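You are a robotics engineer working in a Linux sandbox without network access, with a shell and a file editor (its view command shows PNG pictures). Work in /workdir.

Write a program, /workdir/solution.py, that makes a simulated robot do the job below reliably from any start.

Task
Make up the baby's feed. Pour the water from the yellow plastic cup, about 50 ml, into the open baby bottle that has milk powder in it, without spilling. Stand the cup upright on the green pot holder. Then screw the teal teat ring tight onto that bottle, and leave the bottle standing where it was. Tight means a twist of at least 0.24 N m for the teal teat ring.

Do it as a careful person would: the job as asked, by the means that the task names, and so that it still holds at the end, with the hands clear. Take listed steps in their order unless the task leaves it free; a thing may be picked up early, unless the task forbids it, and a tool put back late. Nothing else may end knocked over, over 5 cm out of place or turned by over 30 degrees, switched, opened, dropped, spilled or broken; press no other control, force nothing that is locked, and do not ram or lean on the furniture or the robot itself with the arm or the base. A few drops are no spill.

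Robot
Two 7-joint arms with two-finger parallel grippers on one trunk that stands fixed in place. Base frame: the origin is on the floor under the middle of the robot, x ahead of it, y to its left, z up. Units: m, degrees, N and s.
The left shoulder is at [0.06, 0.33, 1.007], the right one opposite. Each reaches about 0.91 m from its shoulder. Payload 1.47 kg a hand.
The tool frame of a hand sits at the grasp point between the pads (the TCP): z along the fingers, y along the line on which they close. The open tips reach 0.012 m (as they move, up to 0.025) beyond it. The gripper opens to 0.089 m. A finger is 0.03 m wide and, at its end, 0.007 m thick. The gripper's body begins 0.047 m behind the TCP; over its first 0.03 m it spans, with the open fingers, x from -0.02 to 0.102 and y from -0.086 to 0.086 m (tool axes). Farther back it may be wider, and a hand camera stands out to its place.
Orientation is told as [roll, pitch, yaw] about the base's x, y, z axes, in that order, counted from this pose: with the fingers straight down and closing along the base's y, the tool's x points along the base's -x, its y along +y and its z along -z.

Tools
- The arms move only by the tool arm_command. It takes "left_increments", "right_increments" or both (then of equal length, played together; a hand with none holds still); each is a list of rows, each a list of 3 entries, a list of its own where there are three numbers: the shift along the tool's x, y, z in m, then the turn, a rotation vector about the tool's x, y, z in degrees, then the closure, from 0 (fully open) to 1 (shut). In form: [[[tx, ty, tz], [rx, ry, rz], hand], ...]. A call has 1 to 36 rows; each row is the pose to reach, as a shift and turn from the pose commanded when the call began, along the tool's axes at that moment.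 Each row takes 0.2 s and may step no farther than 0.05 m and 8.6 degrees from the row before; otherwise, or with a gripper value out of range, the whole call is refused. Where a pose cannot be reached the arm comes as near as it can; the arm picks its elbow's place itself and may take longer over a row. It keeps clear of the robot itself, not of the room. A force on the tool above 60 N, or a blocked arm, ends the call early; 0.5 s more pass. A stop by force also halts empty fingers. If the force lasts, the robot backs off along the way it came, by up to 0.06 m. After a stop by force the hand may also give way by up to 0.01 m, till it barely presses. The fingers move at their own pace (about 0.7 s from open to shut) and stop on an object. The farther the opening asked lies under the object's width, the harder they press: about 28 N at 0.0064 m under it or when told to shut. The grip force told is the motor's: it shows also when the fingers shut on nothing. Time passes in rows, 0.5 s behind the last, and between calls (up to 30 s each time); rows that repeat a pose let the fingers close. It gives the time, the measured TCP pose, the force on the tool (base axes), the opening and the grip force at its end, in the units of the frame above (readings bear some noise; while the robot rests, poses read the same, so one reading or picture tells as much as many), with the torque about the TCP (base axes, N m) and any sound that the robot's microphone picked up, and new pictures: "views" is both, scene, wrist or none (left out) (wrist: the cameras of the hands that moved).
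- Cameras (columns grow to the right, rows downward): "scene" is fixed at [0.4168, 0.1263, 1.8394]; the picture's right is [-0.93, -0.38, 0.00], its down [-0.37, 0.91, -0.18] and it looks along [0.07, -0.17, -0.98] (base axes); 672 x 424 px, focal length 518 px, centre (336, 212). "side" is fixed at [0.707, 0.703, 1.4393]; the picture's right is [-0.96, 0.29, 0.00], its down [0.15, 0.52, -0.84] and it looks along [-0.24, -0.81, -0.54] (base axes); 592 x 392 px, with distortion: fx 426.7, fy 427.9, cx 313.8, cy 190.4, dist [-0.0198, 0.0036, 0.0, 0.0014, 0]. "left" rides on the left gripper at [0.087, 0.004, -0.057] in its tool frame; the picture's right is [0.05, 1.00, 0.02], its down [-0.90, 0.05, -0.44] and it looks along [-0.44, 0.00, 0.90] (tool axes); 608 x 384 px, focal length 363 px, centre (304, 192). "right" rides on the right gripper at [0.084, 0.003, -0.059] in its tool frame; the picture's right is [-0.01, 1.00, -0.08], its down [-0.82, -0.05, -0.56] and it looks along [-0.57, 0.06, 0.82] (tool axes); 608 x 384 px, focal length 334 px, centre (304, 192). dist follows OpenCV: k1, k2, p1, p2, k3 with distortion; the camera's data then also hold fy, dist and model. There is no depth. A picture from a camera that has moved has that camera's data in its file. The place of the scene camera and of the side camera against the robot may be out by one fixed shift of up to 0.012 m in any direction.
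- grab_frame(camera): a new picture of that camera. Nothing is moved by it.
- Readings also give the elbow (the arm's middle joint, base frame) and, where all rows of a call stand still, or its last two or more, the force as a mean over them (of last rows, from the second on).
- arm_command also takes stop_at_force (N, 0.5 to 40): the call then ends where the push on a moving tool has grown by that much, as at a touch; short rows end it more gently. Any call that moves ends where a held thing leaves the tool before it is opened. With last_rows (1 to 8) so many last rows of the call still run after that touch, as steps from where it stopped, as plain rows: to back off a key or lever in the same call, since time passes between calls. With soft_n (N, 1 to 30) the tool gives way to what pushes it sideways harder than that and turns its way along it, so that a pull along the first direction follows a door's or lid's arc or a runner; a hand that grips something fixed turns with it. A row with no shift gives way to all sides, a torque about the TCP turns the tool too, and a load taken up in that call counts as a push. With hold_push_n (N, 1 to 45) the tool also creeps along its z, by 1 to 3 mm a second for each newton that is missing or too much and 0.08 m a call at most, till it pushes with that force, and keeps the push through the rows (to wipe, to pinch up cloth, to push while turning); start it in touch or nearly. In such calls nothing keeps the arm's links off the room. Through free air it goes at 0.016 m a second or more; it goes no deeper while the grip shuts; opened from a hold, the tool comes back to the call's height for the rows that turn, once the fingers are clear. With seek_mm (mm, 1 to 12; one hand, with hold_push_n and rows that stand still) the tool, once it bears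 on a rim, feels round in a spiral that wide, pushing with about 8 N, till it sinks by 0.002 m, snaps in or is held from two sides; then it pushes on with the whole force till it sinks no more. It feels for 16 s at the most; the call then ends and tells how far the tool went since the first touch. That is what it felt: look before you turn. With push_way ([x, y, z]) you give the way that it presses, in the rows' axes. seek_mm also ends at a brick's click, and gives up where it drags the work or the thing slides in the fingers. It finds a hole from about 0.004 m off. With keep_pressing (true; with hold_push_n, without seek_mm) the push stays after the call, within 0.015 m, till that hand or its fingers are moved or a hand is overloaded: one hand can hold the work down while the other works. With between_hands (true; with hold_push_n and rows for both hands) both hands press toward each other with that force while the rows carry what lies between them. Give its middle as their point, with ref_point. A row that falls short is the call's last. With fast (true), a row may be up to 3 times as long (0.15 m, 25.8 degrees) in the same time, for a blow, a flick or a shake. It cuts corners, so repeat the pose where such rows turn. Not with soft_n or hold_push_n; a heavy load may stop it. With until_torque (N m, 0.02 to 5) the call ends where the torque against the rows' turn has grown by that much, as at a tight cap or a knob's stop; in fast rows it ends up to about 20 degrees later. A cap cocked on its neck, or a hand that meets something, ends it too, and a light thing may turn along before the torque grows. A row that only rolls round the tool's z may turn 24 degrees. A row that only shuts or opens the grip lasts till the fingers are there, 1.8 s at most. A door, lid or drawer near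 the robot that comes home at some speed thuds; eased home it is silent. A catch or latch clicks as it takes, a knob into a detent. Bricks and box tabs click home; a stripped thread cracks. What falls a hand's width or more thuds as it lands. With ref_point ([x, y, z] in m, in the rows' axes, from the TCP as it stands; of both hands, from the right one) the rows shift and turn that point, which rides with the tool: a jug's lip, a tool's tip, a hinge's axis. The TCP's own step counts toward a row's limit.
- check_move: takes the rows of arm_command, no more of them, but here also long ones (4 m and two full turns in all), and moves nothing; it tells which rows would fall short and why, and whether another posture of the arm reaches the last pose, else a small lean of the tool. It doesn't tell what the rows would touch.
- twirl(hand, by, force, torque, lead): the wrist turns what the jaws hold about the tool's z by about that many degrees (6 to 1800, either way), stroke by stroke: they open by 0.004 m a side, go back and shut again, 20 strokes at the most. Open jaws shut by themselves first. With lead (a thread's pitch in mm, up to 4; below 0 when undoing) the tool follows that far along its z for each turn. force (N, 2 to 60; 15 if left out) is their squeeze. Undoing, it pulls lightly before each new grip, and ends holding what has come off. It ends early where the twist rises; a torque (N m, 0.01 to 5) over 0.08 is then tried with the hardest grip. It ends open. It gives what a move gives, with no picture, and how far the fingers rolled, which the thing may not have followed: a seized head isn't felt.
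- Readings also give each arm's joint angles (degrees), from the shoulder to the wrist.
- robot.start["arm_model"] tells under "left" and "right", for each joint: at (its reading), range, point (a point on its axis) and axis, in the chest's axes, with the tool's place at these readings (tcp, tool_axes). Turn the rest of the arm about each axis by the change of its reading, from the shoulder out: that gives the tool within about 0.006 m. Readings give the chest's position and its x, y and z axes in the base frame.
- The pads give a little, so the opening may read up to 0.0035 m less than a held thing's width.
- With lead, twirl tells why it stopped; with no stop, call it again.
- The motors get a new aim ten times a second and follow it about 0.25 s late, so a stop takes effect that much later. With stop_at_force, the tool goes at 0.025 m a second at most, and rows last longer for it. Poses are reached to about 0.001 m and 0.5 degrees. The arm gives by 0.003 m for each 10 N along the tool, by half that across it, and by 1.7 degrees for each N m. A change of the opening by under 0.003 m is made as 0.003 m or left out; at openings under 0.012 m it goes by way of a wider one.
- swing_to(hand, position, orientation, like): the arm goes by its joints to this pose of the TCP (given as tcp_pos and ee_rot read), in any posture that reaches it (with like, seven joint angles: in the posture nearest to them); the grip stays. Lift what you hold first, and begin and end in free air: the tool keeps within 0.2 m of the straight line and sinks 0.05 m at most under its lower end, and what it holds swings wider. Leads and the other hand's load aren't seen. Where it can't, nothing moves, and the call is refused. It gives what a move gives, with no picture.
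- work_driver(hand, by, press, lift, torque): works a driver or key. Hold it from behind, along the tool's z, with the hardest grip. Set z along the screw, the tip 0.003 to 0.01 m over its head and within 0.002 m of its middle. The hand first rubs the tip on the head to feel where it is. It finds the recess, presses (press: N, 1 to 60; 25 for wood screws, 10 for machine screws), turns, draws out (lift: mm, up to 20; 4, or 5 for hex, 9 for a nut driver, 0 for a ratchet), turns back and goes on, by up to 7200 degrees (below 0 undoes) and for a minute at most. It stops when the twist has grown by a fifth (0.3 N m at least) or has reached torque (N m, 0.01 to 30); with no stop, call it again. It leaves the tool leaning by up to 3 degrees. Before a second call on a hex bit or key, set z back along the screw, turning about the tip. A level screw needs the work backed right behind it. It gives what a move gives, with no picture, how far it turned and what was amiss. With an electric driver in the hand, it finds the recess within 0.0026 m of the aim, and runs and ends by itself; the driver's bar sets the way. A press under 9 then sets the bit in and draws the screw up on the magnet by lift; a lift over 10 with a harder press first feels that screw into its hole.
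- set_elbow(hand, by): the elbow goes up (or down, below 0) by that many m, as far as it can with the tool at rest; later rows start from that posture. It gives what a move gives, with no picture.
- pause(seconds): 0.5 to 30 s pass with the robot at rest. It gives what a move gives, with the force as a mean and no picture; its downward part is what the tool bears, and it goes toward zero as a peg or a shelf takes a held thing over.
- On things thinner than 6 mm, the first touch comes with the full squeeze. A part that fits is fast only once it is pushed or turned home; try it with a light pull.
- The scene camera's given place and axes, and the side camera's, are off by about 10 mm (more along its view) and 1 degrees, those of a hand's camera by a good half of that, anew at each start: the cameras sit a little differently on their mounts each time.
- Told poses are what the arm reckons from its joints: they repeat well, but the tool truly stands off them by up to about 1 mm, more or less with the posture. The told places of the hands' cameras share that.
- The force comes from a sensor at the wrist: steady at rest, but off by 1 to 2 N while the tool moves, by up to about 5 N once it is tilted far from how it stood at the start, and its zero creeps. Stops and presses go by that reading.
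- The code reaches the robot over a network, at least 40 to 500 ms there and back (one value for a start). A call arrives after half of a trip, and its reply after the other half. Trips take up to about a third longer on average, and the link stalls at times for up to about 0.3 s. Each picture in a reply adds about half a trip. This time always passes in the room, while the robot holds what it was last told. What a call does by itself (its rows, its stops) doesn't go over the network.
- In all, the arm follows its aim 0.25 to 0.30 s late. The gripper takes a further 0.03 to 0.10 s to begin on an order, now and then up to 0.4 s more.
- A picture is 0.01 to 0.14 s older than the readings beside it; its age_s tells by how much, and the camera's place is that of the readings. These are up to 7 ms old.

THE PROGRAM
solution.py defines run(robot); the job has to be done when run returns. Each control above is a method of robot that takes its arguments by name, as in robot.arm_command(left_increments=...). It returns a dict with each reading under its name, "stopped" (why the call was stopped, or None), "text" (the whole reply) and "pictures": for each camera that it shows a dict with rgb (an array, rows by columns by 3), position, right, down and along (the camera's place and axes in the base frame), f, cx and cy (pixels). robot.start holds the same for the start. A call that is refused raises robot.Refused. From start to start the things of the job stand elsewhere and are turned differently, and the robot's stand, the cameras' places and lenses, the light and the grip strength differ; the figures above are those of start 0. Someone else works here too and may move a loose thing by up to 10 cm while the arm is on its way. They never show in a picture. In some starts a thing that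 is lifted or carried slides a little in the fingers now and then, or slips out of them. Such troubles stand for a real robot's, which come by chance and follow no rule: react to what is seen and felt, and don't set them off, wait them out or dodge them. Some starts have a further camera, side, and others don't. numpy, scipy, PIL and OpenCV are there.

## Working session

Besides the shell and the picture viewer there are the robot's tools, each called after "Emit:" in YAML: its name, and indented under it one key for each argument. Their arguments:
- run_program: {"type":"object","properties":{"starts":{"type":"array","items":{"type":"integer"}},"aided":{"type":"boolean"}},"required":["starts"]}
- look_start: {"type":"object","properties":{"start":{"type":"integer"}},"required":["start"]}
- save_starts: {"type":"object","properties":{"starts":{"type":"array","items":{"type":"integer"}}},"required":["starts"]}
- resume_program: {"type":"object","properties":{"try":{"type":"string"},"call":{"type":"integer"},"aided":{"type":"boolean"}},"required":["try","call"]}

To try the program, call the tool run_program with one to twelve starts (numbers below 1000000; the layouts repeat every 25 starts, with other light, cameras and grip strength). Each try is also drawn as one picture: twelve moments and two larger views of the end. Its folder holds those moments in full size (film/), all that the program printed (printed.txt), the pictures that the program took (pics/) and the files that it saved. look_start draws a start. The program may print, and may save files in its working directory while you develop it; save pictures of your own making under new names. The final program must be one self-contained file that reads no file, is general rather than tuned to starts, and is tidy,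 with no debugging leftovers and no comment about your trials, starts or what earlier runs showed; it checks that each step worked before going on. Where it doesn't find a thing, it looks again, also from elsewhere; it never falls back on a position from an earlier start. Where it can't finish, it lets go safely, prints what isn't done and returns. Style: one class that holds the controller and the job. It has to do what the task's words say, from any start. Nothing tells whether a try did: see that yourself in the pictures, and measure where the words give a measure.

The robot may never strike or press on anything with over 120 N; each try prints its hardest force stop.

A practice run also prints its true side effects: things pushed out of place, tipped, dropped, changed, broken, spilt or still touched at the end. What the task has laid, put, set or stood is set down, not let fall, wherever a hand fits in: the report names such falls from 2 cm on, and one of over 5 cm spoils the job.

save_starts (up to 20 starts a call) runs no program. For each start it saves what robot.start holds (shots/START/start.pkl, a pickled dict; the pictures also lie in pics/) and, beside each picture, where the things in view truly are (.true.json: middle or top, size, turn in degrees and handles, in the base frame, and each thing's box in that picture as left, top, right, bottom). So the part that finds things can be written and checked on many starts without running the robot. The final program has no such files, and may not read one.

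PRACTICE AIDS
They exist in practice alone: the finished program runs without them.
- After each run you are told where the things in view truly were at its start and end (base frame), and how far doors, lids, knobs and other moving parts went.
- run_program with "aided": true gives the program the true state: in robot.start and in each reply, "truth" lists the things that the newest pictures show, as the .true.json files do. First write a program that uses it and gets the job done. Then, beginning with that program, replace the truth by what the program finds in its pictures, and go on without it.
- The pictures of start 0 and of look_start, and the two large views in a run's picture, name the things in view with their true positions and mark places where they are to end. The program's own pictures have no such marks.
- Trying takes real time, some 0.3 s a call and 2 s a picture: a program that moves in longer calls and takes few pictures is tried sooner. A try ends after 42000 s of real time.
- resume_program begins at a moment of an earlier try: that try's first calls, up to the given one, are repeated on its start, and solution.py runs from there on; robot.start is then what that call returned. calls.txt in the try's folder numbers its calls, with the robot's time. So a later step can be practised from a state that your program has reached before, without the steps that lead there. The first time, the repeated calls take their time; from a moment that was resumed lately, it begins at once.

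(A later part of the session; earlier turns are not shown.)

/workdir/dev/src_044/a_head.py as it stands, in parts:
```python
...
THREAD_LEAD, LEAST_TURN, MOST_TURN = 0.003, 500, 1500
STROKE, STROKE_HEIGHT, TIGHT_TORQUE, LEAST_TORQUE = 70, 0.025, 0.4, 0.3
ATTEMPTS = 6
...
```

```bash
cd /workdir; sed -i 's/^STROKE, STROKE_HEIGHT, TIGHT_TORQUE, LEAST_TORQUE = 70, 0.025, 0.4, 0.3$/STROKE, STROKE_HEIGHT, TIGHT_TORQUE, LEAST_TORQUE = 70, 0.025, 0.36, 0.3/' dev/src/a_head.py; grep -n TIGHT_TORQUE dev/src/*.py; cp -r dev/src dev/src_045; sh dev/build.sh final; awk 'length>120' solution.py | wc -l; grep -n "open(\|pickle\|truth\|print(" solution.py; python -m pyflakes solution.py 2>&1 | head; cp solution.py /tmp/sol_045.py; cat dev/src/b_plan.py
```

```text
dev/src/a_head.py:92:STROKE, STROKE_HEIGHT, TIGHT_TORQUE, LEAST_TORQUE = 70, 0.025, 0.36, 0.3
dev/src/e_job.py:419:                if twist > TIGHT_TORQUE and self.ring_turn < LEAST_TURN:
dev/src/e_job.py:422:                self.tight = self.ring_turn >= LEAST_TURN and (twist > TIGHT_TORQUE or straining > 30)
1623 solution.py
0
1569:        print(f"The ring is tight at {twist:.2f} N m after {self.ring_turn:.0f} degrees.")
1605:            print("Trouble:", trouble)
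1619:        print("Not done: " + ", ".join(undone) if undone else "The feed is made up.")
python3.13: No module named pyflakes
    # ---------------------------------------------------------------- clearance

    @staticmethod
    def gripper_spheres(opening):
        """Rows of (x, y, z, radius) in the tool frame; the first FINGER_SPHERES are the fingers."""
        half = opening / 2
        paired = [(x, half + 0.005, z, 0.007) for x in (-0.009, 0.009) for z in (0.012, -0.006)]
        paired += [(0, half + 0.009, -0.03, 0.017), (0, 0.6 * half + 0.04, -0.066, 0.021), (0, 0.028, -0.069, 0.023),
                   (0, 0.022, -0.1, 0.032), (0, 0.012, -0.14, 0.04), (0, 0.048, -0.165, 0.015)]
        single = [(0, 0, -0.069, 0.023), (-0.038, 0, -0.092, 0.018), (-0.038, 0, -0.108, 0.018),
                  (0.092, 0, -0.078, 0.02), (0.062, 0, -0.104, 0.014),
                  (0, 0, -0.19, 0.044), (0, 0, -0.23, 0.044), (0, 0, -0.27, 0.046)]
        return np.array([(x, side * y, z, radius) for x, y, z, radius in paired for side in (1, -1)] + single)

    def body(self, hand, postures, opening, load=None):
        """Centres (for each posture) and radii of spheres that cover a gripper, its load and its arm."""
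        tcp, tool, points, axes = self.forward(hand, postures)
        riding = self.gripper_spheres(opening)
        if load:
            (low, _), (high, height) = OUTLINE[load.name]
            skin = self.circles([(low, 0), (high, height / 2), (high, height)], load.foot, upright(load.dip), 8)
            riding = np.vstack([riding, np.pad(np.vstack([skin, load.foot]), ((0, 0), (0, 1)), constant_values=0.003)])
        shoulder, upper, elbow, wrist = (points[:, joint] for joint in (0, 2, 3, 4))
        forearm = axes[:, 4] * np.sign(np.sum(axes[:, 4] * (wrist - elbow), 1, keepdims=True))
        crank = -INWARD[hand] * axes[:, 5]
        links = [(wrist - back * forearm + aside * crank, radius) for back, aside, radius in FOREARM_SPHERES]
        links += [((wrist + tcp - 0.235 * tool[:, :, 2]) / 2, 0.046),
                  (elbow, 0.1), ((shoulder + upper) / 2, 0.085), (shoulder, 0.1)]
        centres = np.concatenate([tcp[:, None] + riding[:, :3] @ tool.transpose(0, 2, 1),
                                  np.stack([centre for centre, _ in links], 1)], 1)
        return centres, np.r_[riding[:, 3], [radius + self.berth for _, radius in links]]

    @staticmethod
    def outside_cylinder(points, foot, radius, height, axis=UP):
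        """Distance of points from a cylinder; an upright one reaches down to the floor."""
        rise = (points - foot) @ axis
        out = np.linalg.norm(points - foot - rise[..., None] * axis, axis=-1) - radius
        over = rise - height if axis is UP else np.maximum(rise - height, -rise)
        return np.where((out > 0) & (over > 0), np.hypot(out, over), np.maximum(out, over))

    def cylinder_of(self, name):
        radius, height = OUTLINE[name][1]
        if name == "bottle" and self.tight:
            height = RING_SEATED + OUTLINE["ring"][1][1]
        return self.place[name], radius, height, self.lying.get(name, UP)

    def room(self, points, ignore=()):
        """Distance of points from everything that stands on the counter."""
        index = (points - [MAP_X[0], MAP_Y[0], self.top + 0.005]) / [CELL, CELL, 0.01]
        index = np.moveaxis(index[..., [2, 0, 1]], -1, 0)
        gap = ndimage.map_coordinates(self.distances, index, order=1, mode="nearest")
        for name in (OUTLINE.keys() & self.place.keys()) - set(ignore):
            gap = np.minimum(gap, self.outside_cylinder(points, *self.cylinder_of(name)))
        return gap

    def clearance(self, hand, postures, opening, ignore=(), load=None, partner=None):
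        """Least gap between an arm and its surroundings; the counter, which is known best, counts threefold."""
        centres, radii = self.body(hand, postures, opening, load)
        centres, radii = centres[:, :-2], radii[:-2]
        gap = self.room(centres, (*ignore, load.name) if load else ignore)
        gap = np.minimum(gap, distance(centres, MAST) - 0.04)
        for side in HANDS:
            gap = np.minimum(gap, self.outside_cylinder(centres, self.shoulder(side), 0.11, 0.07))
        other = OTHER[hand]
        others, sizes = partner or self.body(other, self.posture(other), self.width(other), self.held.get(other))
        between = cdist(centres.reshape(-1, 3), others[0, FINGER_SPHERES:]) - sizes[FINGER_SPHERES:]
        gap = np.minimum(gap, between.min(1).reshape(gap.shape))
        heights = centres[..., 2] - radii - self.top
        heights[:, :FINGER_SPHERES] += 0.006
        return np.minimum(gap - radii, 3 * heights).min(1)

    # ---------------------------------------------------------------- planning

    def trace(self, hand, postures, paths, opening, **surroundings):
        """Follow a batch of paths in thought. Gives the last postures, and costs: infinite where one can't be run."""
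        paths = np.asarray(paths)
        postures = np.array(np.broadcast_to(postures, (len(paths), 7)))
        low, high = self.arms[hand]["range"].copy()
        low[1], low[3], high[3] = np.radians([-MOST_LEAN_BACK, *ELBOW_RANGE])
        steps = [paths[:, 0]]
        for leg in range(1, paths.shape[1]):
            change = paths[:, leg] - paths[:, leg - 1]
            length, turn = np.linalg.norm(change[:, :3], axis=1).max(), np.abs(change[:, 3:]).max()
            count = int(np.ceil(max(length / 0.03, turn / 12)))
            steps += [paths[:, leg - 1] + change * step / count for step in range(1, count + 1)]
        costs = np.zeros(len(paths))
        for poses in steps:
            alive = np.flatnonzero(np.isfinite(costs))
            if not alive.size:
                break
            reached, missing = self.inverse(hand, postures[alive], poses[alive], 3)
            stride = np.degrees(np.abs(reached - postures[alive]).max(1))
            margin = np.degrees(np.minimum(reached - low, high - reached).min(1))
            gap = self.clearance(hand, reached, opening, **surroundings)
            cost = (np.maximum([2 - gap / 0.015, 1.2 - margin / 20, stride / 20 - 1], 0) ** 2).sum(0)
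            cost[(missing > 0.002) | (gap < 0.004) | (margin < 3) | (stride > 45)] = np.inf
            postures[alive], costs[alive] = reached, np.maximum(costs[alive], cost)
        return postures, costs

    def trace_carry(self, hand, posture, paths, load, partner=None):
        """As trace, with a load that counts once the first, upright leg is over."""
        paths, opening = np.array(paths), GRIP_WIDTH[load.name]
        touching = [load.name, "bottle"] if load.name == "ring" and self.capped else [load.name]
        postures, lifting = self.trace(hand, posture, paths[:, :2], opening, ignore=touching, partner=partner)
        postures, costs = self.trace(hand, postures, paths[:, 1:], opening, load=load, partner=partner)
        return postures, costs + lifting / 4

    def ranked(self, costs, **columns):
        """The ways that can be run, best first. A little chance keeps a second attempt from repeating the first."""
        costs = costs + self.random.uniform(0, 0.05, len(costs))
        return [SimpleNamespace(cost=costs[index], **{name: column[index] for name, column in columns.items()})
                for index in np.argsort(costs) if np.isfinite(costs[index])]

    @staticmethod
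    def best(ways, sequel, tries):
        """Of the first ways, the one that is cheapest together with the best of its sequel(way), as a list."""
        chosen = []
        for way in ways[:tries]:
            if chosen and chosen[0].cost < way.cost + 1:
                break
            rest = sequel(way)
            if rest and (not chosen or way.cost + rest[0].cost < chosen[0].cost):
                way.cost += rest[0].cost
                chosen = [way]
        return chosen

    def retreat(self, hand, pose):
        """The path from a grasp back along the fingers and then up into free air."""
        back = shifted(pose, -STAND_OFF * axes_of(pose)[:, 2])
        bearing, reach = self.polar(hand, back)
        pull_in = max(0, reach - np.interp(pose[5], (30, 90, 125), (0.8, 0.56, 0.44)))
        return np.array([pose, back, shifted(back, max(0, self.top + HOVER - back[2]) * UP - pull_in * along(bearing))])

    def carry_path(self, hand, start, end, load, height):
        """Up till the load's foot is at a height over the counter, round the shoulder, and to over the end."""
        first, last = (shifted(pose, (self.top + height - foot_of(pose, load)[2]) * UP) for pose in (start, end))
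        bearings, reaches = self.polar(hand, [first, last])
        middle = (first + last) / 2
        middle[:2] = (self.shoulder(hand) + reaches.mean() * along(bearings.mean()))[:2]
        return np.array([start, first, middle, last])

    def headings(self, hand, foot, dip):
        return self.polar(hand, foot)[0] + (np.arange(-165, 166, 15) if dip > 60 else np.arange(-105, 106, 15))

    def grasp_poses(self, hand, name, grips):
        """Poses in which a standing thing can be gripped, each with the load that it then is."""
        foot = self.place[name]
        for dip, height, short in grips:
            for heading in self.headings(hand, foot, dip):
                pose = np.r_[foot + height * UP - short * along(heading), heading, 0, dip]
                yield pose, load_of(name, foot, pose, dip)

    def lying_poses(self, hand, name):
        """Poses across a lying cup or bottle, which then sits in the fingers as if it had been taken standing."""
        foot, axis = self.place[name], self.lying[name]
        bearing, (tilt, azimuth) = self.polar(hand, foot)[0], angles_of(axis)
        heading = bearing + wrap(azimuth - bearing)
        for (dip, height, short), roll in itertools.product(LYING_GRIPS[name], (0, 15, -15)):
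            outward = axes_of([0, 0, 0, heading, roll, 0])[:, 0]
            pose = np.r_[foot + height * axis + short * outward, heading, roll, dip + tilt]
            yield pose, load_of(name, foot, pose, dip)

    def righting_poses(self, hand):
        """Poses across a lying ring, each with the load at a dip that tips the ring far enough to settle upright.

        The last resort is a grip that keeps its dip, and just lays the ring down where there is more room.
        """
        axis, radius = self.lying["ring"], OUTLINE["ring"][0][0]
        band = self.place["ring"] + RING_BAND * axis
        bearing, (tilt, azimuth) = self.polar(hand, band)[0], angles_of(axis)
        for turn, dip, farthest in RIGHTING_GRIPS:
            last = np.clip(farthest, dip - tilt, dip + tilt)
            lean = np.radians(tilt - abs(last - dip))
            pose = np.r_[band, bearing + wrap(azimuth + turn - bearing), 0, dip]
            foot = BAND_IN_HAND - upright(last) * (radius * np.sin(lean) + RING_BAND * abs(np.cos(lean)))
            yield shifted(pose, -axes_of(pose) @ BAND_IN_HAND), SimpleNamespace(name="ring", foot=foot, dip=last)

    def ways_to_grasp(self, hand, name, grips, partner=None):
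        paths, seeds, loads = [], [], []
        lying, poses = name in self.lying, self.grasp_poses(hand, name, grips)
        if lying:
            poses = self.righting_poses(hand) if name == "ring" else self.lying_poses(hand, name)
        for pose, load in poses:
            bearing = self.polar(hand, pose[:3] - 0.25 * axes_of(pose)[:, 2])[0]
            for wrist in [(0, 90, INWARD[hand] * (bearing - pose[3]))] if lying or pose[5] > 60 else WRIST_SEEDS:
                paths.append(self.retreat(hand, pose))
                seeds.append(np.radians([INWARD[hand] * bearing, 20, 0, 90, *wrist]))
                loads.append(load)
        paths = np.array(paths)
        postures, _ = self.inverse(hand, np.array(seeds), paths[:, 0], 25)
        distinct = np.unique(np.c_[paths[:, 0], np.round(postures[:, 4] / 1.5)], axis=0, return_index=True)[1]
        paths, postures, loads = paths[distinct], postures[distinct], [loads[index] for index in distinct]
        entries, costs = self.trace(hand, postures, paths, APPROACH_OPENING[name], ignore=[name], partner=partner)
        costs += entries ** 2 @ TWIST_COST + np.abs(paths[:, 0, 5] - grips[0][0]) / 100
        costs += lying * np.interp(np.abs(paths[:, 0, 5] - [load.dip for load in loads]), *TIPPING_COST)
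        costs[np.degrees(np.abs(entries[:, 2])) > MOST_ARM_TWIST] = np.inf
        return self.ranked(costs, hand=[hand] * len(paths), path=paths[:, ::-1], entry=entries, posture=postures,
                           load=loads)

    def ways_to_stand(self, hand, pose, posture, load, foot):
        """Ways to carry a load to a place and leave it there; the bottle if possible turned as it was at first."""
        unturned = pose[3] - self.bottle_turn
        options = list(itertools.product([unturned, *self.headings(hand, foot, load.dip)], CARRY_HEIGHTS))
        ends = [standing_pose(load, foot, heading) for heading, _ in options]
        paths = [self.carry_path(hand, pose, end, load, height) for end, (_, height) in zip(ends, options)]
        postures, costs = self.trace_carry(hand, posture, paths, load)
        leaving = [np.vstack([path[-1], self.retreat(hand, end)]) for path, end in zip(paths, ends)]
        postures, parting = self.trace(hand, postures, leaving, APPROACH_OPENING[load.name], ignore=[load.name])
        headings, heights = np.transpose(options)
        costs += parting + postures ** 2 @ TWIST_COST / 2 + 5 * heights + np.abs(headings - pose[3]) / 400
        if load.name == "bottle" and pose[5] < 90:
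            costs += np.minimum(3, ((headings - unturned) / 15) ** 2) * (4 if self.tight else 1)
        return self.ranked(costs, path=paths)

    def pouring_pose(self, load, heading, side, height, tilt):
        """The cup starts upright beside the bottle, at a height, and its lip sinks over the mouth as it tilts."""
        radius, tall = OUTLINE["cup"][1]
        lip = load.foot + tall * upright(load.dip) + [0, side * radius, 0]
        over = np.interp(tilt, (0, 40, FLOW_TILT, 66, 80),
                         (height + tall - LIP_HEIGHT, 0.035, LIP_OVER + 0.008, LIP_OVER + 0.003, LIP_OVER))
        back = np.interp(tilt, (0, 40, FLOW_TILT), (0.06, 0.02, LIP_BACK))
        pose = np.r_[self.place["bottle"] + (LIP_HEIGHT + over) * UP + back * along(heading + side * 90),
                     heading, side * tilt, load.dip]
        return shifted(pose, -axes_of(pose) @ lip)

    def ways_to_pour(self, hand, pose, posture, load):
        options = list(itertools.product(self.headings(hand, self.place["bottle"], load.dip), (1, -1), CARRY_HEIGHTS))
        tilting = [[self.pouring_pose(load, *option, tilt) for tilt in (0, 20, 40, FLOW_TILT, 80, FULL_TILT)]
                   for option in options]
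        paths = [self.carry_path(hand, pose, poses[0], load, option[2]) for poses, option in zip(tilting, options)]
        postures, costs = self.trace_carry(hand, posture, paths, load)
        costs += self.trace(hand, postures, tilting, GRIP_WIDTH["cup"], load=load, ignore=["bottle"])[1]
        costs += [4 * height + abs(heading - pose[3]) / 400 for heading, _, height in options]
        return self.ranked(costs, path=paths, posture=postures, option=options)

    def ways_to_cap(self, hand, pose, posture, load, holder_heading, partner=None):
        """Ways to bring the ring over the held bottle, with room to turn and the camera away from the holder."""
        foot = self.place["bottle"]
        bearing = self.polar(hand, foot)[0]
        paths, strokes, costs = [], [], []
        gates = [np.zeros(3)] + [0.1 * along(holder_heading + turn) for turn in range(-90, 91, 45)]
        for offset, gate, height in itertools.product((-10, 0, 10), gates, (0.015, 0.045, RING_HOVER, 0.2)):
            end = standing_pose(load, foot + RING_HOME * UP, bearing + wrap(holder_heading - bearing) + offset)
            over = shifted(end, (RING_HOVER - RING_HOME) * UP)
            path = self.carry_path(hand, pose, shifted(end, gate), load, height)
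            paths.append(np.vstack([path, shifted(path[-1], max(0, RING_HOVER - height) * UP), over]))
            strokes.append([over] + [end + [0, 0, 0, turn, 0, 0] for turn in (0, STROKE / 2, -STROKE / 2)])
            costs.append(10 * height + 3 * np.linalg.norm(gate) + distance(pose, path[-1]))
        postures, carrying = self.trace_carry(hand, posture, paths, load, partner)
        _, turning = self.trace(hand, postures, strokes, RING_LOOSE, ignore=["ring", "bottle"], partner=partner)
        return self.ranked(costs + carrying + turning / 2, path=paths)

    def plan_pouring(self):
        """The best grasp of the cup from which it can be poured and then stood on the pot holder, or None."""
        def pour_and_stand(grasp):
            pours = self.ways_to_pour(grasp.hand, grasp.path[-1], grasp.posture, grasp.load)
            return self.best(pours, lambda pour: self.ways_to_stand(
                grasp.hand, pour.path[-1], pour.posture, grasp.load, self.place["mat"]), 3)

        return self.best_grasp("cup", [self.place["bottle"], self.place["mat"]], pour_and_stand, 8)

    def plan_shift(self, name, foot):
        return self.best_grasp(name, [foot], lambda grasp: self.ways_to_stand(
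            grasp.hand, grasp.path[-1], grasp.posture, grasp.load, foot), 20)

    def best_grasp(self, name, goals, sequel, tries):
        hands = [hand for hand in HANDS if self.polar(hand, [self.place[name], *goals])[1].max() < REACH]
        ways = [way for hand in hands for way in self.best(self.ways_to_grasp(hand, name, GRIPS[name]), sequel, tries)]
        return min(ways, key=lambda way: way.cost, default=None)

    def ways_to_fetch_ring(self, hand, holder_heading, partner=None):
        return self.best(self.ways_to_grasp(hand, "ring", GRIPS["ring"][:1], partner), lambda grasp: self.ways_to_cap(
            hand, grasp.path[-1], grasp.posture, grasp.load, holder_heading, partner), 3)

    def plan_capping(self):
        """The best grasp to steady the bottle while the other hand fetches the ring and screws it on, or None."""
        def fetch_ring(hold):
            holder = self.body(hold.hand, hold.posture, GRIP_WIDTH["bottle"])
            return self.ways_to_fetch_ring(OTHER[hold.hand], hold.path[-1, 3], holder)

        things = [self.place["bottle"], self.place["ring"]]
        hands = [hand for hand in HANDS if self.polar(OTHER[hand], things)[1].max() < REACH_FROM_ABOVE]
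        ways = [way for hand in hands
                for way in self.best(self.ways_to_grasp(hand, "bottle", STEADYING_GRIPS), fetch_ring, 4)]
        return min(ways, key=lambda way: way.cost, default=None)

    def free_spots(self, name):
        """Places on the bare counter with room for a thing, first those that are roomy, near it and handy."""
        spots = self.grid(CELL, self.top)[::4, ::4][self.from_edge[::4, ::4] > 0.06]
        room = self.room(spots, [name])
        near, far = np.sort([self.polar(hand, spots)[1] for hand in HANDS], 0)
        costs = (distance(spots, self.place[name]) - 4 * np.minimum(room, 0.11)
                 + 3 * np.maximum([near - 0.6, far - 0.72, 0.55 - far], 0).sum(0))
        costs[room < 0.055] = np.inf
        while np.isfinite(costs.min()):
            spot = spots[costs.argmin()]
            yield spot
            costs[distance(spots, spot) < 0.06] = np.inf

    def cost_if(self, plan, **places):
        """What a plan would cost if things stood at these places."""
        actual, self.place = self.place, {**self.place, **places}
        way = plan()
        self.place = actual
        return way.cost if way else np.inf

    def handier_spot(self, name, cost_at, cost_now):
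        """A spot to which it pays to shift a thing, by cost_at(spot), or None."""
        chosen, lowest = None, cost_now - SHIFT_COST
        for spot in itertools.islice(self.free_spots(name), 8):
            if lowest < EASY_COST:
                break
            cost = cost_at(spot)
            if cost < lowest:
                cost += self.cost_if(lambda: self.plan_shift(name, spot)) / 2
            if cost < lowest:
                chosen, lowest = spot, cost - 1
        return chosen
```

```bash
cd /workdir; sed -n 1,235p dev/src/c_vision.py
```

```text
    # ---------------------------------------------------------------- pictures

    def look(self, camera, overview=False):
        return self.view_of(camera, self.robot.grab_frame(camera=camera)["pictures"][camera], overview)

    def view_of(self, camera, picture, overview):
        """A picture without its colour cast, with the camera's data and a mask of what the robot leaves in sight.

        Overviews allow for the joints' errors, which other views share with their hand. A survey teaches the cast.
        """
        rgb, f, cx, cy = picture["rgb"], picture["f"], picture["cx"], picture["cy"]
        if picture.get("dist") is not None:
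            lens = np.array([[f, 0, cx], [0, picture.get("fy", f), cy], [0, 0, 1.0]])
            rgb = cv2.undistort(rgb, lens, np.array(picture["dist"]), None, np.array([[f, 0, cx], [0, f, cy], lens[2]]))
        rgb = rgb.astype(np.float32)
        view = {"camera": camera, "origin": np.array(picture["position"]), "f": f, "centre": np.array([cx, cy]) - 0.5,
                "axes": np.stack([picture["right"], picture["down"], picture["along"]], 1),
                "light": np.log(rgb.mean(2) + 15).astype(np.float16)}
        view["levers"] = np.kron(np.eye(4, 2), view["axes"].T)  # the camera's shift and turn for each of its errors
        if overview and camera in HANDS:
            _, _, (points,), (axes,) = self.forward(camera, self.posture(camera))
            view["levers"][6:] = np.hstack([np.cross(axes, view["origin"] - points), axes])[:6]
        view["clear"] = self.not_robot(view)
        smooth = cv2.GaussianBlur(rgb, (0, 0), 0.8) + 4
        if overview and not self.held:
            tints = np.log(smooth[view["clear"] > 0][::7])
            tints -= tints.mean(1, keepdims=True)
            cast = np.zeros(3)
            for radius in (0.3, 0.15, 0.1):
                cast = np.median(np.vstack([tints[np.linalg.norm(tints - cast, axis=1) < radius], cast]), 0)
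            self.casts[camera].append(cast)
        smooth /= np.exp(np.median(self.casts[camera], 0))
        view["white"] = np.log(smooth.min(2) + 15).astype(np.float16)
        view["hsv"] = cv2.cvtColor(smooth, cv2.COLOR_RGB2HSV).astype(np.float16)
        return view

    def not_robot(self, view):
        clear, camera = np.ones(view["light"].shape, np.uint8), view["camera"]
        if camera in HANDS and self.holder("cup") != camera:
            pose, half = self.measured(camera), self.width(camera) / 2
            tip = 0.033 - 0.38 * half
            finger = np.array(list(itertools.product((-0.019, 0.019), (half - 0.002, half + 0.018), (-0.03, tip))))
            for side in (1, -1):
                clear *= 1 - self.covered(view, finger * [1, side, 1] @ axes_of(pose).T + pose[:3])
        if camera not in HANDS:
            for hand in HANDS:
                centres, radii = self.body(hand, self.posture(hand), self.width(hand))
                sizes = view["f"] * radii / np.linalg.norm(centres[0] - view["origin"], axis=1)
                for (column, row), size in zip(self.project(view, centres[0]), sizes):
                    cv2.circle(clear, (int(column), int(row)), int(size) + 3, 0, -1)
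        return clear

    def camera_pose(self, view):
        shift, turn = np.split(self.mount[view["camera"]] @ view["levers"], 2)
        return view["origin"] + shift, Rotation.from_rotvec(turn).as_matrix() @ view["axes"]

    def project(self, view, points):
        origin, axes = self.camera_pose(view)
        seen = (np.asarray(points) - origin) @ axes
        return seen[..., :2] / np.maximum(seen[..., 2:], 1e-3) * view["f"] + view["centre"]

    def covered(self, view, points):
        """Mask of the convex body that these points span."""
        hull = cv2.convexHull(np.clip(self.project(view, points), -5000, 5000).round().astype(np.int32))
        return cv2.fillConvexPoly(np.zeros(view["light"].shape, np.uint8), hull, 1)

    def sample(self, view, image, points):
        """What an image of that view shows at a two-dimensional array of points; zero outside it."""
        pixels = self.project(view, points).astype(np.float32)
        return cv2.remap(image.astype(np.float32), pixels[..., 0], pixels[..., 1], cv2.INTER_LINEAR)

    def flatten(self, view, image, grid):
        """As sample, for a level grid."""
        origin, axes = self.camera_pose(view)
        plane = axes.T @ np.c_[grid[0, 1] - grid[0, 0], grid[1, 0] - grid[0, 0], grid[0, 0] - origin]
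        plane[:2] = view["f"] * plane[:2] + np.outer(view["centre"], plane[2])
        return cv2.warpPerspective(np.float32(image), plane, grid.shape[1::-1],
                                   flags=cv2.INTER_LINEAR | cv2.WARP_INVERSE_MAP)

    @staticmethod
    def grid(cell, level, x_range=MAP_X, y_range=MAP_Y):
        return np.stack(np.broadcast_arrays(np.arange(*x_range, cell)[:, None], np.arange(*y_range, cell), level), -1)

    @staticmethod
    def coloured(view, name, strictness=1.0):
        least, most, pale, deep, brightness = COLOUR[name]
        return cv2.inRange(np.float32(view["hsv"]), (least, pale * strictness, brightness), (most, deep, 999)) > 0

    def texture(self, view, grid, cell, usable):
        """The fine pattern of a view laid on a level grid, and where it is valid."""
        valid = self.flatten(view, cv2.erode(view["clear"] & usable, np.ones((7, 7))), grid) > 0.99
        light, weight = self.flatten(view, view["light"], grid) * valid, np.float32(valid)
        fine, broad = (cv2.GaussianBlur(light, (0, 0), sigma) / (cv2.GaussianBlur(weight, (0, 0), sigma) + 1e-6)
                       for sigma in (0.0012 / cell, 0.006 / cell))
        return np.tanh((fine - broad) / 0.05) * weight, valid

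    # ---------------------------------------------------------------- the counter

    @staticmethod
    def peak(scores):
        """Offset of a clear correlation peak from the middle, in cells, or None."""
        row, column = np.unravel_index(scores.argmax(), scores.shape)
        if scores[row, column] < 0.55 or min(row, column) == 0 or max(row, column) == len(scores) - 1:
            return None
        near = scores[row - 1:row + 2, column - 1:column + 2]
        slope = np.array([near[2, 1] - near[0, 1], near[1, 2] - near[1, 0]]) / 2
        mixed = (near[2, 2] + near[0, 0] - near[0, 2] - near[2, 0]) / 4
        curve = 2 * near[1, 1] * np.eye(2) - [[near[2, 1] + near[0, 1], mixed], [mixed, near[1, 2] + near[1, 0]]]
        flat, sharp = np.linalg.eigvalsh(curve)
        if flat <= 0.3 * sharp:
            return None
        return np.array([row, column]) - len(scores) // 2 + np.linalg.solve(curve, slope)

    def matches(self, views, cell, half, reach):
        """For each patch of the counter's pattern that two views show: their numbers, and their rays to it."""
        grid, edge, stride = self.grid(cell, self.top), half + reach, int(0.045 / cell)
        patterns, whole = [], []
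        for view in views:
            pattern, valid = self.texture(view, grid, cell, view["hsv"][..., 1] < 0.22)
            patterns.append(np.uint8(128 + 127 * pattern))
            whole.append(cv2.blur(np.float32(valid), (2 * half + 1,) * 2)[edge:-edge:stride, edge:-edge:stride] > 0.97)
        origins, axes = map(np.array, zip(*map(self.camera_pose, views)))
        for a, b in itertools.combinations(range(len(views)), 2):
            for row, column in np.argwhere(whole[a] & whole[b]) * stride + edge:
                patch = patterns[a][row - half:row + half + 1, column - half:column + half + 1]
                area = patterns[b][row - edge:row + edge + 1, column - edge:column + edge + 1]
                offset = self.peak(cv2.matchTemplate(area, patch, cv2.TM_CCOEFF_NORMED))
                if offset is not None:
                    in_a, in_b = grid[row, column], grid[row, column] + np.r_[offset * cell, 0]
                    yield (a, b), ((in_a - origins[a]) @ axes[a], (in_b - origins[b]) @ axes[b])

    def calibrate(self, views):
        """Find the counter's height and how each camera truly sits, so that all views agree on the pattern."""
        def adopt(values):
            self.top, self.mount = values[0], dict(zip(CAMERAS, np.split(values[1:], len(CAMERAS))))

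        def disagreement(values, pairs, rays, spread):
            adopt(values)
            origins, axes = (np.array(part)[pairs] for part in zip(*map(self.camera_pose, views)))
            ways = np.einsum("...ij,...j", axes, rays)
            spots = origins[..., :2] + ways[..., :2] * (self.top - origins[..., 2:]) / ways[..., 2:]
            return np.r_[(spots[:, 0] - spots[:, 1]).ravel(), spread * values[1:] / (MOUNT_ERRORS * len(CAMERAS))]

        for cell, half, reach, spread in ((0.003, 12, 16, 0.003), (0.0015, 16, 5, 0.0005)):
            matches = list(self.matches(views, cell, half, reach))
            if len(matches) < 10 * len(views):
                raise RuntimeError("the views of the counter do not match")
            pairs, rays = map(np.array, zip(*matches))
            adopt(least_squares(disagreement, np.hstack([self.top, *self.mount.values()]), args=(pairs, rays, spread),
                                loss="cauchy", f_scale=spread, max_nfev=25).x)

    def surface_masks(self, views, grid, cell, counter):
        """For each view, the cells of a level grid at which it shows the same pattern as the other views."""
        def blur(image, sigma=0.007):
            return cv2.GaussianBlur(image, (0, 0), sigma / cell)

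        patterns, bright = np.zeros((len(views),) + grid.shape[:2], np.float16), 0
        valid, agreement = np.zeros(patterns.shape, bool), np.ones_like(patterns)
        for index, view in enumerate(views):
            pattern, valid[index] = self.texture(view, grid, cell, view["hsv"][..., 1] < (0.22 if counter else 2))
            patterns[index] = pattern / np.sqrt(blur(pattern ** 2, 0.004) + 1e-3)
            bright += valid[index] & (self.flatten(view, view["light"], grid) > np.median(view["light"]) + 0.5)
        if counter:
            valid &= cv2.dilate(opened(bright > 0.7 * valid.sum(0), 4), disc(3)) == 0
            patterns *= valid

        def weighted(index):
            return patterns[index] * np.clip(np.float32(agreement[index]), 0.1, 1) ** 2

        for _ in range(2):
            total = sum(map(weighted, range(len(views))))
            for index, pattern in enumerate(map(np.float32, patterns)):
                rest = (total - weighted(index)) * valid[index]
                strength = np.sqrt(blur(pattern ** 2) * blur(rest ** 2) + 1e-4)
                agreement[index] = blur(pattern * rest) / strength * valid[index]
        masks = []
        for agreed in agreement > 0.6:
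            _, labels, stats, _ = cv2.connectedComponentsWithStats(opened(agreed, 3))
            large = stats[:, cv2.CC_STAT_AREA] * cell ** 2 > (0.08 if counter else 0.06) ** 2
            masks.append((large[labels] & (labels > 0)).astype(np.uint8))
        return masks

    def map_obstacles(self, views, middle):
        """Space is free where some view looks through it on the counter or on a flat thing; the rest is in the way."""
        heights, cells = np.arange(0, MAP_HEIGHT, 0.01) + 0.005, self.grid(CELL, self.top)[..., :2]
        free = np.zeros((len(heights),) + cells.shape[:2], np.uint8)
        for level in (MAT_HEIGHT, 0):
            grid = self.grid(CELL / 2, self.top + level)
            masks = self.surface_masks(views, grid, CELL / 2, level == 0)
            for view, mask in zip(views, masks):
                if level:
                    mask |= opened(self.flatten(view, self.coloured(view, "mat") * view["clear"], grid) > 0.5, 4)
                origin = self.camera_pose(view)[0]
                for index in np.flatnonzero(heights > level):
                    stretch = (origin[2] - self.top - level) / (origin[2] - self.top - heights[index])
                    at = ((origin[:2] + (cells - origin[:2]) * stretch - cells[0, 0]) * 2 / CELL).astype(np.float32)
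                    free[index] |= cv2.remap(mask, at[..., 1], at[..., 0], cv2.INTER_NEAREST)
        labels, _ = ndimage.label(np.any(masks, 0)[::2, ::2] & (distance(cells, middle) < 0.55))
        bare = cells[labels == 1 + np.argmax(np.bincount(labels.ravel())[1:])]
        normals = along(np.arange(-70, 70, 0.5))[:, :2]
        depths = normals @ bare.T
        edges = np.percentile(depths, 0.3, axis=1)
        front = np.argmax((depths < edges[:, None] + 0.02).sum(1))
        self.from_edge = cells @ normals[front] - edges[front]

        self.find_jar(views, *free[np.searchsorted(heights, (0.03, 0.16))])
        for name in OUTLINE.keys() & self.place.keys():
            foot, radius, height, axis = self.cylinder_of(name)
            for rise in np.linspace(0, height, 4):
                free[:, distance(cells, foot + rise * axis) < radius + 0.022] = 1
        self.distances = np.ones((len(heights) + 12,) + cells.shape[:2], np.float32)
        support = (self.from_edge > 0.03).astype(np.uint8)
        for index in range(len(heights)):
            support = opened(support & (free[index] == 0) & (self.from_edge > 0), 1)
            aside = cv2.distanceTransform(1 - support, cv2.DIST_L2, cv2.DIST_MASK_PRECISE) * CELL
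            for layer, gaps in enumerate(self.distances):
                np.minimum(gaps, np.hypot(aside, 0.01 * max(0, layer - index - 1)), out=gaps)
            support = cv2.dilate(support, disc(1))

    # ---------------------------------------------------------------- finding things

    def votes(self, views, images, grid):
        """Mean of one image per view over the views that show each point of a grid."""
        clear = [self.flatten(view, view["clear"], grid) for view in views]
        total = sum(self.flatten(view, image, grid) * weight for view, image, weight in zip(views, images, clear))
        return total / (sum(clear) + 0.05 * len(views))

    @staticmethod
    def summits(scores, grid, gap, least):
        """The points of a grid with the highest scores, no two within a gap of so many cells."""
        while scores.max() > least:
            row, column = np.unravel_index(scores.argmax(), scores.shape)
            yield grid[row, column].copy()
            cv2.circle(scores, (int(column), int(row)), gap, 0, -1)
```

```bash
cd /workdir; sed -n 236,460p dev/src/c_vision.py
```

```text
    def marks(self, views, name, level, count):
        """The places at which the views best agree on a patch of the thing's colour and size."""
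        heights, inner, outer = MARK[name]
        core, gap = disc(round(inner / CELL)), round(outer / CELL)
        surround = disc(gap + 3) - np.pad(disc(gap), 3)
        masks = [self.coloured(view, name) for view in views]
        layers = [self.votes(views, masks, self.grid(CELL, level + height)) for height in heights]
        scores = np.min([cv2.filter2D(votes, -1, core / core.sum()) - cv2.filter2D(votes, -1, surround / surround.sum())
                         for votes in layers], 0)
        return itertools.islice(self.summits(scores, self.grid(CELL, level), gap, 0.22), count)

    def lip_marks(self, views, count):
        """The places over which the views best agree on a thin, pale circle like the open bottle's lip."""
        cell = CELL / 3
        grid = self.grid(cell, self.top + LIP_HEIGHT)
        ridges = []
        for view in views:
            white = np.float32(view["white"])
            ridges.append(np.float16(np.tanh((white - cv2.medianBlur(np.uint8(40 * white), 11) / 40) / 0.3)))
        radius = round((LIP_INSIDE + LIP_OUTSIDE) / 2 / cell)
        inside, lip, outside = (cv2.circle(np.zeros((2 * radius + 7,) * 2), (radius + 3,) * 2, radius + more, 1)
                                for more in (-3, 0, 3))
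        scores = cv2.filter2D(self.votes(views, ridges, grid), -1,
                              lip / lip.sum() - (inside / inside.sum() + outside / outside.sum()) / 2)
        return [top - LIP_HEIGHT * UP for top in itertools.islice(self.summits(scores, grid, 2 * radius, 0.05), count)]

    @staticmethod
    def circles(outline, foot=0.0, axis=UP, count=72):
        """Points on a body of revolution that stands on a foot, along an axis."""
        first = np.cross(axis, np.eye(3)[np.argmin(np.abs(axis))])
        first /= np.linalg.norm(first)
        spokes = along(np.arange(count) * 360 / count) @ [first, np.cross(axis, first), axis]
        return np.vstack([radius * spokes + height * axis for radius, height in outline]) + foot

    def edge_pixels(self, view, name, foot, axis, slack):
        """Pixels on the outer edge of the thing's colour near where it is expected, except where it is cut off."""
        (low_radius, low), *_, (high_radius, high) = PAINTED[name]
        widened = ((low_radius + slack, low - slack), (high_radius + slack, high + slack))
        region = self.covered(view, self.circles(widened, foot, axis)) * view["clear"]
        if name == "ring":
            region *= 1 - self.covered(view, self.circles(TEAT, foot, axis))
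        chroma = np.float32(view["hsv"][..., 1]) * view["hsv"][..., 2] * region * self.coloured(view, name, 0.72)
        patch = opened(chroma > np.maximum(0.45 * cv2.dilate(chroma, disc(3)), 0.08 * chroma.max()), 2)
        if patch.sum() < max(60, 0.1 * region.sum()):
            return np.zeros((0, 2))
        pixels = np.vstack(cv2.findContours(patch, cv2.RETR_EXTERNAL, cv2.CHAIN_APPROX_NONE)[0])[:, 0]
        columns, rows = pixels.T
        down, right = np.gradient(cv2.GaussianBlur(patch.astype(np.float32), (0, 0), 1.5))
        spokes = pixels - self.project(view, foot + high * axis / 2)
        outer = right[rows, columns] * spokes[:, 0] + down[rows, columns] * spokes[:, 1] < -0.1 * np.hypot(*spokes.T)
        pixels = pixels[outer & (cv2.erode(region, disc(3), borderValue=0)[rows, columns] > 0)]
        return pixels[::max(3, len(pixels) // 80)]

    def fit_outline(self, views, name, stance, priors):
        """Values for which the foot and axis stance(values) give the thing's outline in the views, or None.

        Also gives how many edge pixels bear them out.
        """
        def outside(values):
            points = self.circles(PAINTED[name], *stance(values))
            return np.hstack([(pixels @ ways - (self.project(view, points) @ ways).max(0)).max(1) / tolerance
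                              for view, pixels, tolerance in zip(views, edges, tolerances) if len(pixels)])

        def misfit(values, scale):
            gaps = outside(values) / scale
            return np.r_[gaps / np.sqrt(1 + gaps ** 2 / 4), values / priors]

        def narrowing(values, scales):
            for scale in scales:
                fit = least_squares(misfit, values, args=(scale,), x_scale=priors, max_nfev=25, ftol=1e-5)
                values = fit.x
            return fit

        ways, values = along(np.arange(0, 360, 3.0))[:, :2].T, np.zeros(len(priors))
        tolerances = [0.5 + 0.0004 * view["f"] / np.linalg.norm(stance(values)[0] - view["origin"]) for view in views]
        for slack, schedules in ((0.015, ((1,), (8, 3, 1))), (0.006, ((1,),))):
            edges = [self.edge_pixels(view, name, *stance(values), slack) for view in views]
            if sum(map(len, edges)) < 15:
                return None, 0
            values = min((narrowing(values, scales) for scales in schedules), key=lambda fit: fit.cost).x
        on_outline = np.abs(outside(values)) < 2
        return (values, on_outline.sum()) if on_outline.mean() > LEAST_FIT[name] else (None, 0)

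    def fit_resting(self, views, name, near, axis=UP):
        """The foot of a painted thing that rests at the level and along the axis given, or None."""
        shift, _ = self.fit_outline(views, name, lambda values: (near + values, axis), np.array([0.05, 0.05, 0.0005]))
        return None if shift is None else near + np.r_[shift[:2], 0]

    def fit_loose(self, views, name, guesses):
        """Foot (or None) and axis of a painted thing, from guesses at its middle and axis when it rests on the flat.

        That it leans on something is believed only if this fits far better.
        """
        def stance(values):
            axis = Rotation.from_rotvec(values[3:]).apply(guess)
            return middle + values[:3] - PAINTED[name][-1][1] / 2 * axis, axis

        fits = [(0, None, UP)]
        for (middle, guess), (weight, rise, lean) in itertools.product(guesses, ((2, 0.001, 0.02), (1, 0.01, 0.3))):
            values, support = self.fit_outline(views, name, stance, np.array([0.05, 0.05, rise, lean, lean, 0.3]))
            if support:
                foot, axis = stance(values)
                fits.append((support * weight, foot, UP if axis[2] > LEAST_UPRIGHT[name] else axis))
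        return max(fits, key=lambda fit: fit[0])[1:]

    def lying_guesses(self, views, name):
        """Middles and axes with which the painted part of a thing on its side would match the views."""
        part, tilt, height, outline = LYING[name]
        axes = along(np.arange(0, 360, 15)) * np.sin(np.radians(tilt)) + UP * np.cos(np.radians(tilt))
        shapes = np.array([self.circles(outline, 0, axis, 12) for axis in axes])
        masks = [self.coloured(view, part) for view in views]
        if part == "ring":
            masks = [(view["white"] > np.median(view["white"]) + 0.3) & ~mask for view, mask in zip(views, masks)]
        for near in self.marks(views, part, self.top + height - np.mean(MARK[part][0]), 3):
            middle = np.r_[near[:2], self.top + height]
            votes = sum(self.sample(view, mask, middle + shapes).sum(1) for view, mask in zip(views, masks))
            yield middle, axes[votes.argmax()]
            if part == "cup":
                yield middle, axes[votes.argmax()] * [-1, -1, 1]

    def find_loose(self, views, name):
        """The foot of the cup or the ring, which may stand, also on something flat, or lie on its side; or None."""
        middle = self.top + PAINTED[name][-1][1] / 2
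        guesses = [(np.r_[near[:2], middle + base], UP)
                   for near in self.marks(views, name, self.top + 0.008, 3) for base in (0, MAT_HEIGHT)]
        foot, axis = self.fit_loose(views, name, guesses + list(self.lying_guesses(views, name)))
        if axis is not UP:
            self.lying[name] = axis
        elif foot is not None and foot[2] < self.top + 0.008:
            return self.fit_resting(views, name, np.r_[foot[:2], self.top])
        return foot

    def lip_scores(self, views, feet):
        """How well the views show the white lip of a bottle that stands on each of these feet."""
        total, count = 0, 0.05 * len(views)
        for view in views:
            rings = [feet[:, None] + self.circles([(radius, LIP_HEIGHT)], count=24)
                     for radius in (LIP_INSIDE - 0.002, (LIP_INSIDE + LIP_OUTSIDE) / 2, LIP_OUTSIDE + 0.002)]
            inside, lip, outside = (self.sample(view, view["white"], ring) for ring in rings)
            clear = self.sample(view, cv2.erode(view["clear"], disc(5), borderValue=0), rings[1])
            total += (clear * (np.tanh((lip - inside) / 0.3) + np.tanh((lip - outside) / 0.3)) / 2).mean(1)
            count += clear.mean(1)
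        return total / np.maximum(count, 0.8)

    def fit_bottle(self, views, near, reach=0.02):
        """The open bottle's place within reach of a guess, and its score."""
        for cell, reach in ((0.001, reach), (0.0002, 0.002)):
            feet = (near + self.grid(cell, 0, (-reach, reach), (-reach, reach))).reshape(-1, 3)
            scores = self.lip_scores(views, feet)
            near = feet[scores > scores.max() - 0.002].mean(0) if cell < 0.001 else feet[scores.argmax()]
        return near, scores.max()

    def likeliest_bottle(self, views, guesses, reach):
        """The open bottle's place near one of the guesses, or None. Few views have to show it the more clearly."""
        fits = [self.fit_bottle(views, near, reach) for near in guesses]
        return max(fits + [(None, 0.28 + 0.18 / np.sqrt(len(views)))], key=lambda fit: fit[1])[0]

    def fit_mat(self, views):
        """The middle of the square pot holder's top, or None."""
        grid = self.grid(CELL / 2, self.top + MAT_HEIGHT)
        green = opened(self.votes(views, [self.coloured(view, "mat") for view in views], grid) > 0.35, 5)
        outlines = cv2.findContours(green, cv2.RETR_EXTERNAL, cv2.CHAIN_APPROX_SIMPLE)[0]
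        if not outlines:
            return None
        (column, row), sides, _ = cv2.minAreaRect(max(outlines, key=cv2.contourArea))
        square = min(sides) * CELL / 2 > 0.12 and max(sides) < 1.15 * min(sides)
        return grid[0, 0] + np.array([row, column, 0]) * CELL / 2 if square else None

    def find_jar(self, views, free_below, free_above):
        """Note the powder jar, whose clear top the views look through: a cream patch that is neither flat nor tall."""
        for place in self.marks(views, "jar", self.top, 4):
            inside = distance(self.grid(CELL, 0), place) < OUTLINE["jar"][0][0]
            unknown = all(distance(place, other) > 0.06 for other in self.place.values())
            if unknown and free_below[inside].mean() < 0.88 and free_above[inside].mean() > 0.5:
                self.place["jar"] = place
                return

    def ring_height(self):
        """Where the foot of a ring on the bottle is, over the bottle's foot."""
        return RING_HOME if self.tight else max(RING_HOME, RING_SEATED - THREAD_LEAD * self.ring_turn / 360)

    def fit_capped(self, views, near, axis=UP):
        """The place, near a guess, of a bottle with the ring on its neck, or None."""
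        foot = near + self.ring_height() * axis
        shift, _ = self.fit_outline(views, "ring", lambda values: (foot + values, axis), np.array([0.05, 0.05, 0.002]))
        return None if shift is None else near + np.r_[shift[:2], 0]

    def find_capped(self, views):
        fits = (self.fit_capped(views, np.r_[near[:2], self.top])
                for near in self.marks(views, "ring", self.top + self.ring_height(), 3))
        return next((place for place in fits if place is not None), None)

    def find_fallen_bottle(self, views):
        foot, axis = self.fit_loose(views, "ring", self.lying_guesses(views, "bottle"))
        if abs(axis[2]) > 0.4:
            return None
        self.lying["bottle"], self.bottle_shifted = along(angles_of(axis)[1]), True
        return foot - RING_HOME * self.lying["bottle"]

    def refit(self, views, name, near):
        """Where the views show a thing close to a place, resting as it did, or None."""
        if name == "mat":
            return self.fit_mat(views)
        if name != "bottle":
            return self.fit_resting(views, name, near, self.lying.get(name, UP))
        if self.capped:
            return self.fit_capped(views, near, self.lying.get(name, UP))
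        return self.likeliest_bottle(views, [near], 0.02)

    def find(self, views, name):
        """Where the views show a thing, or None. Notes its axis if it has fallen over."""
        if name == "mat":
            return self.fit_mat(views)
        if name == "bottle" and self.capped:
            place = self.find_capped(views)
            return self.find_fallen_bottle(views) if place is None and self.tight else place
        if name == "bottle":
            return self.likeliest_bottle(views, self.lip_marks(views, 5), 0.006)
        if name == "ring" and self.capped:
            return self.place["bottle"] + self.ring_height() * UP
        return self.find_loose(views, name)
```

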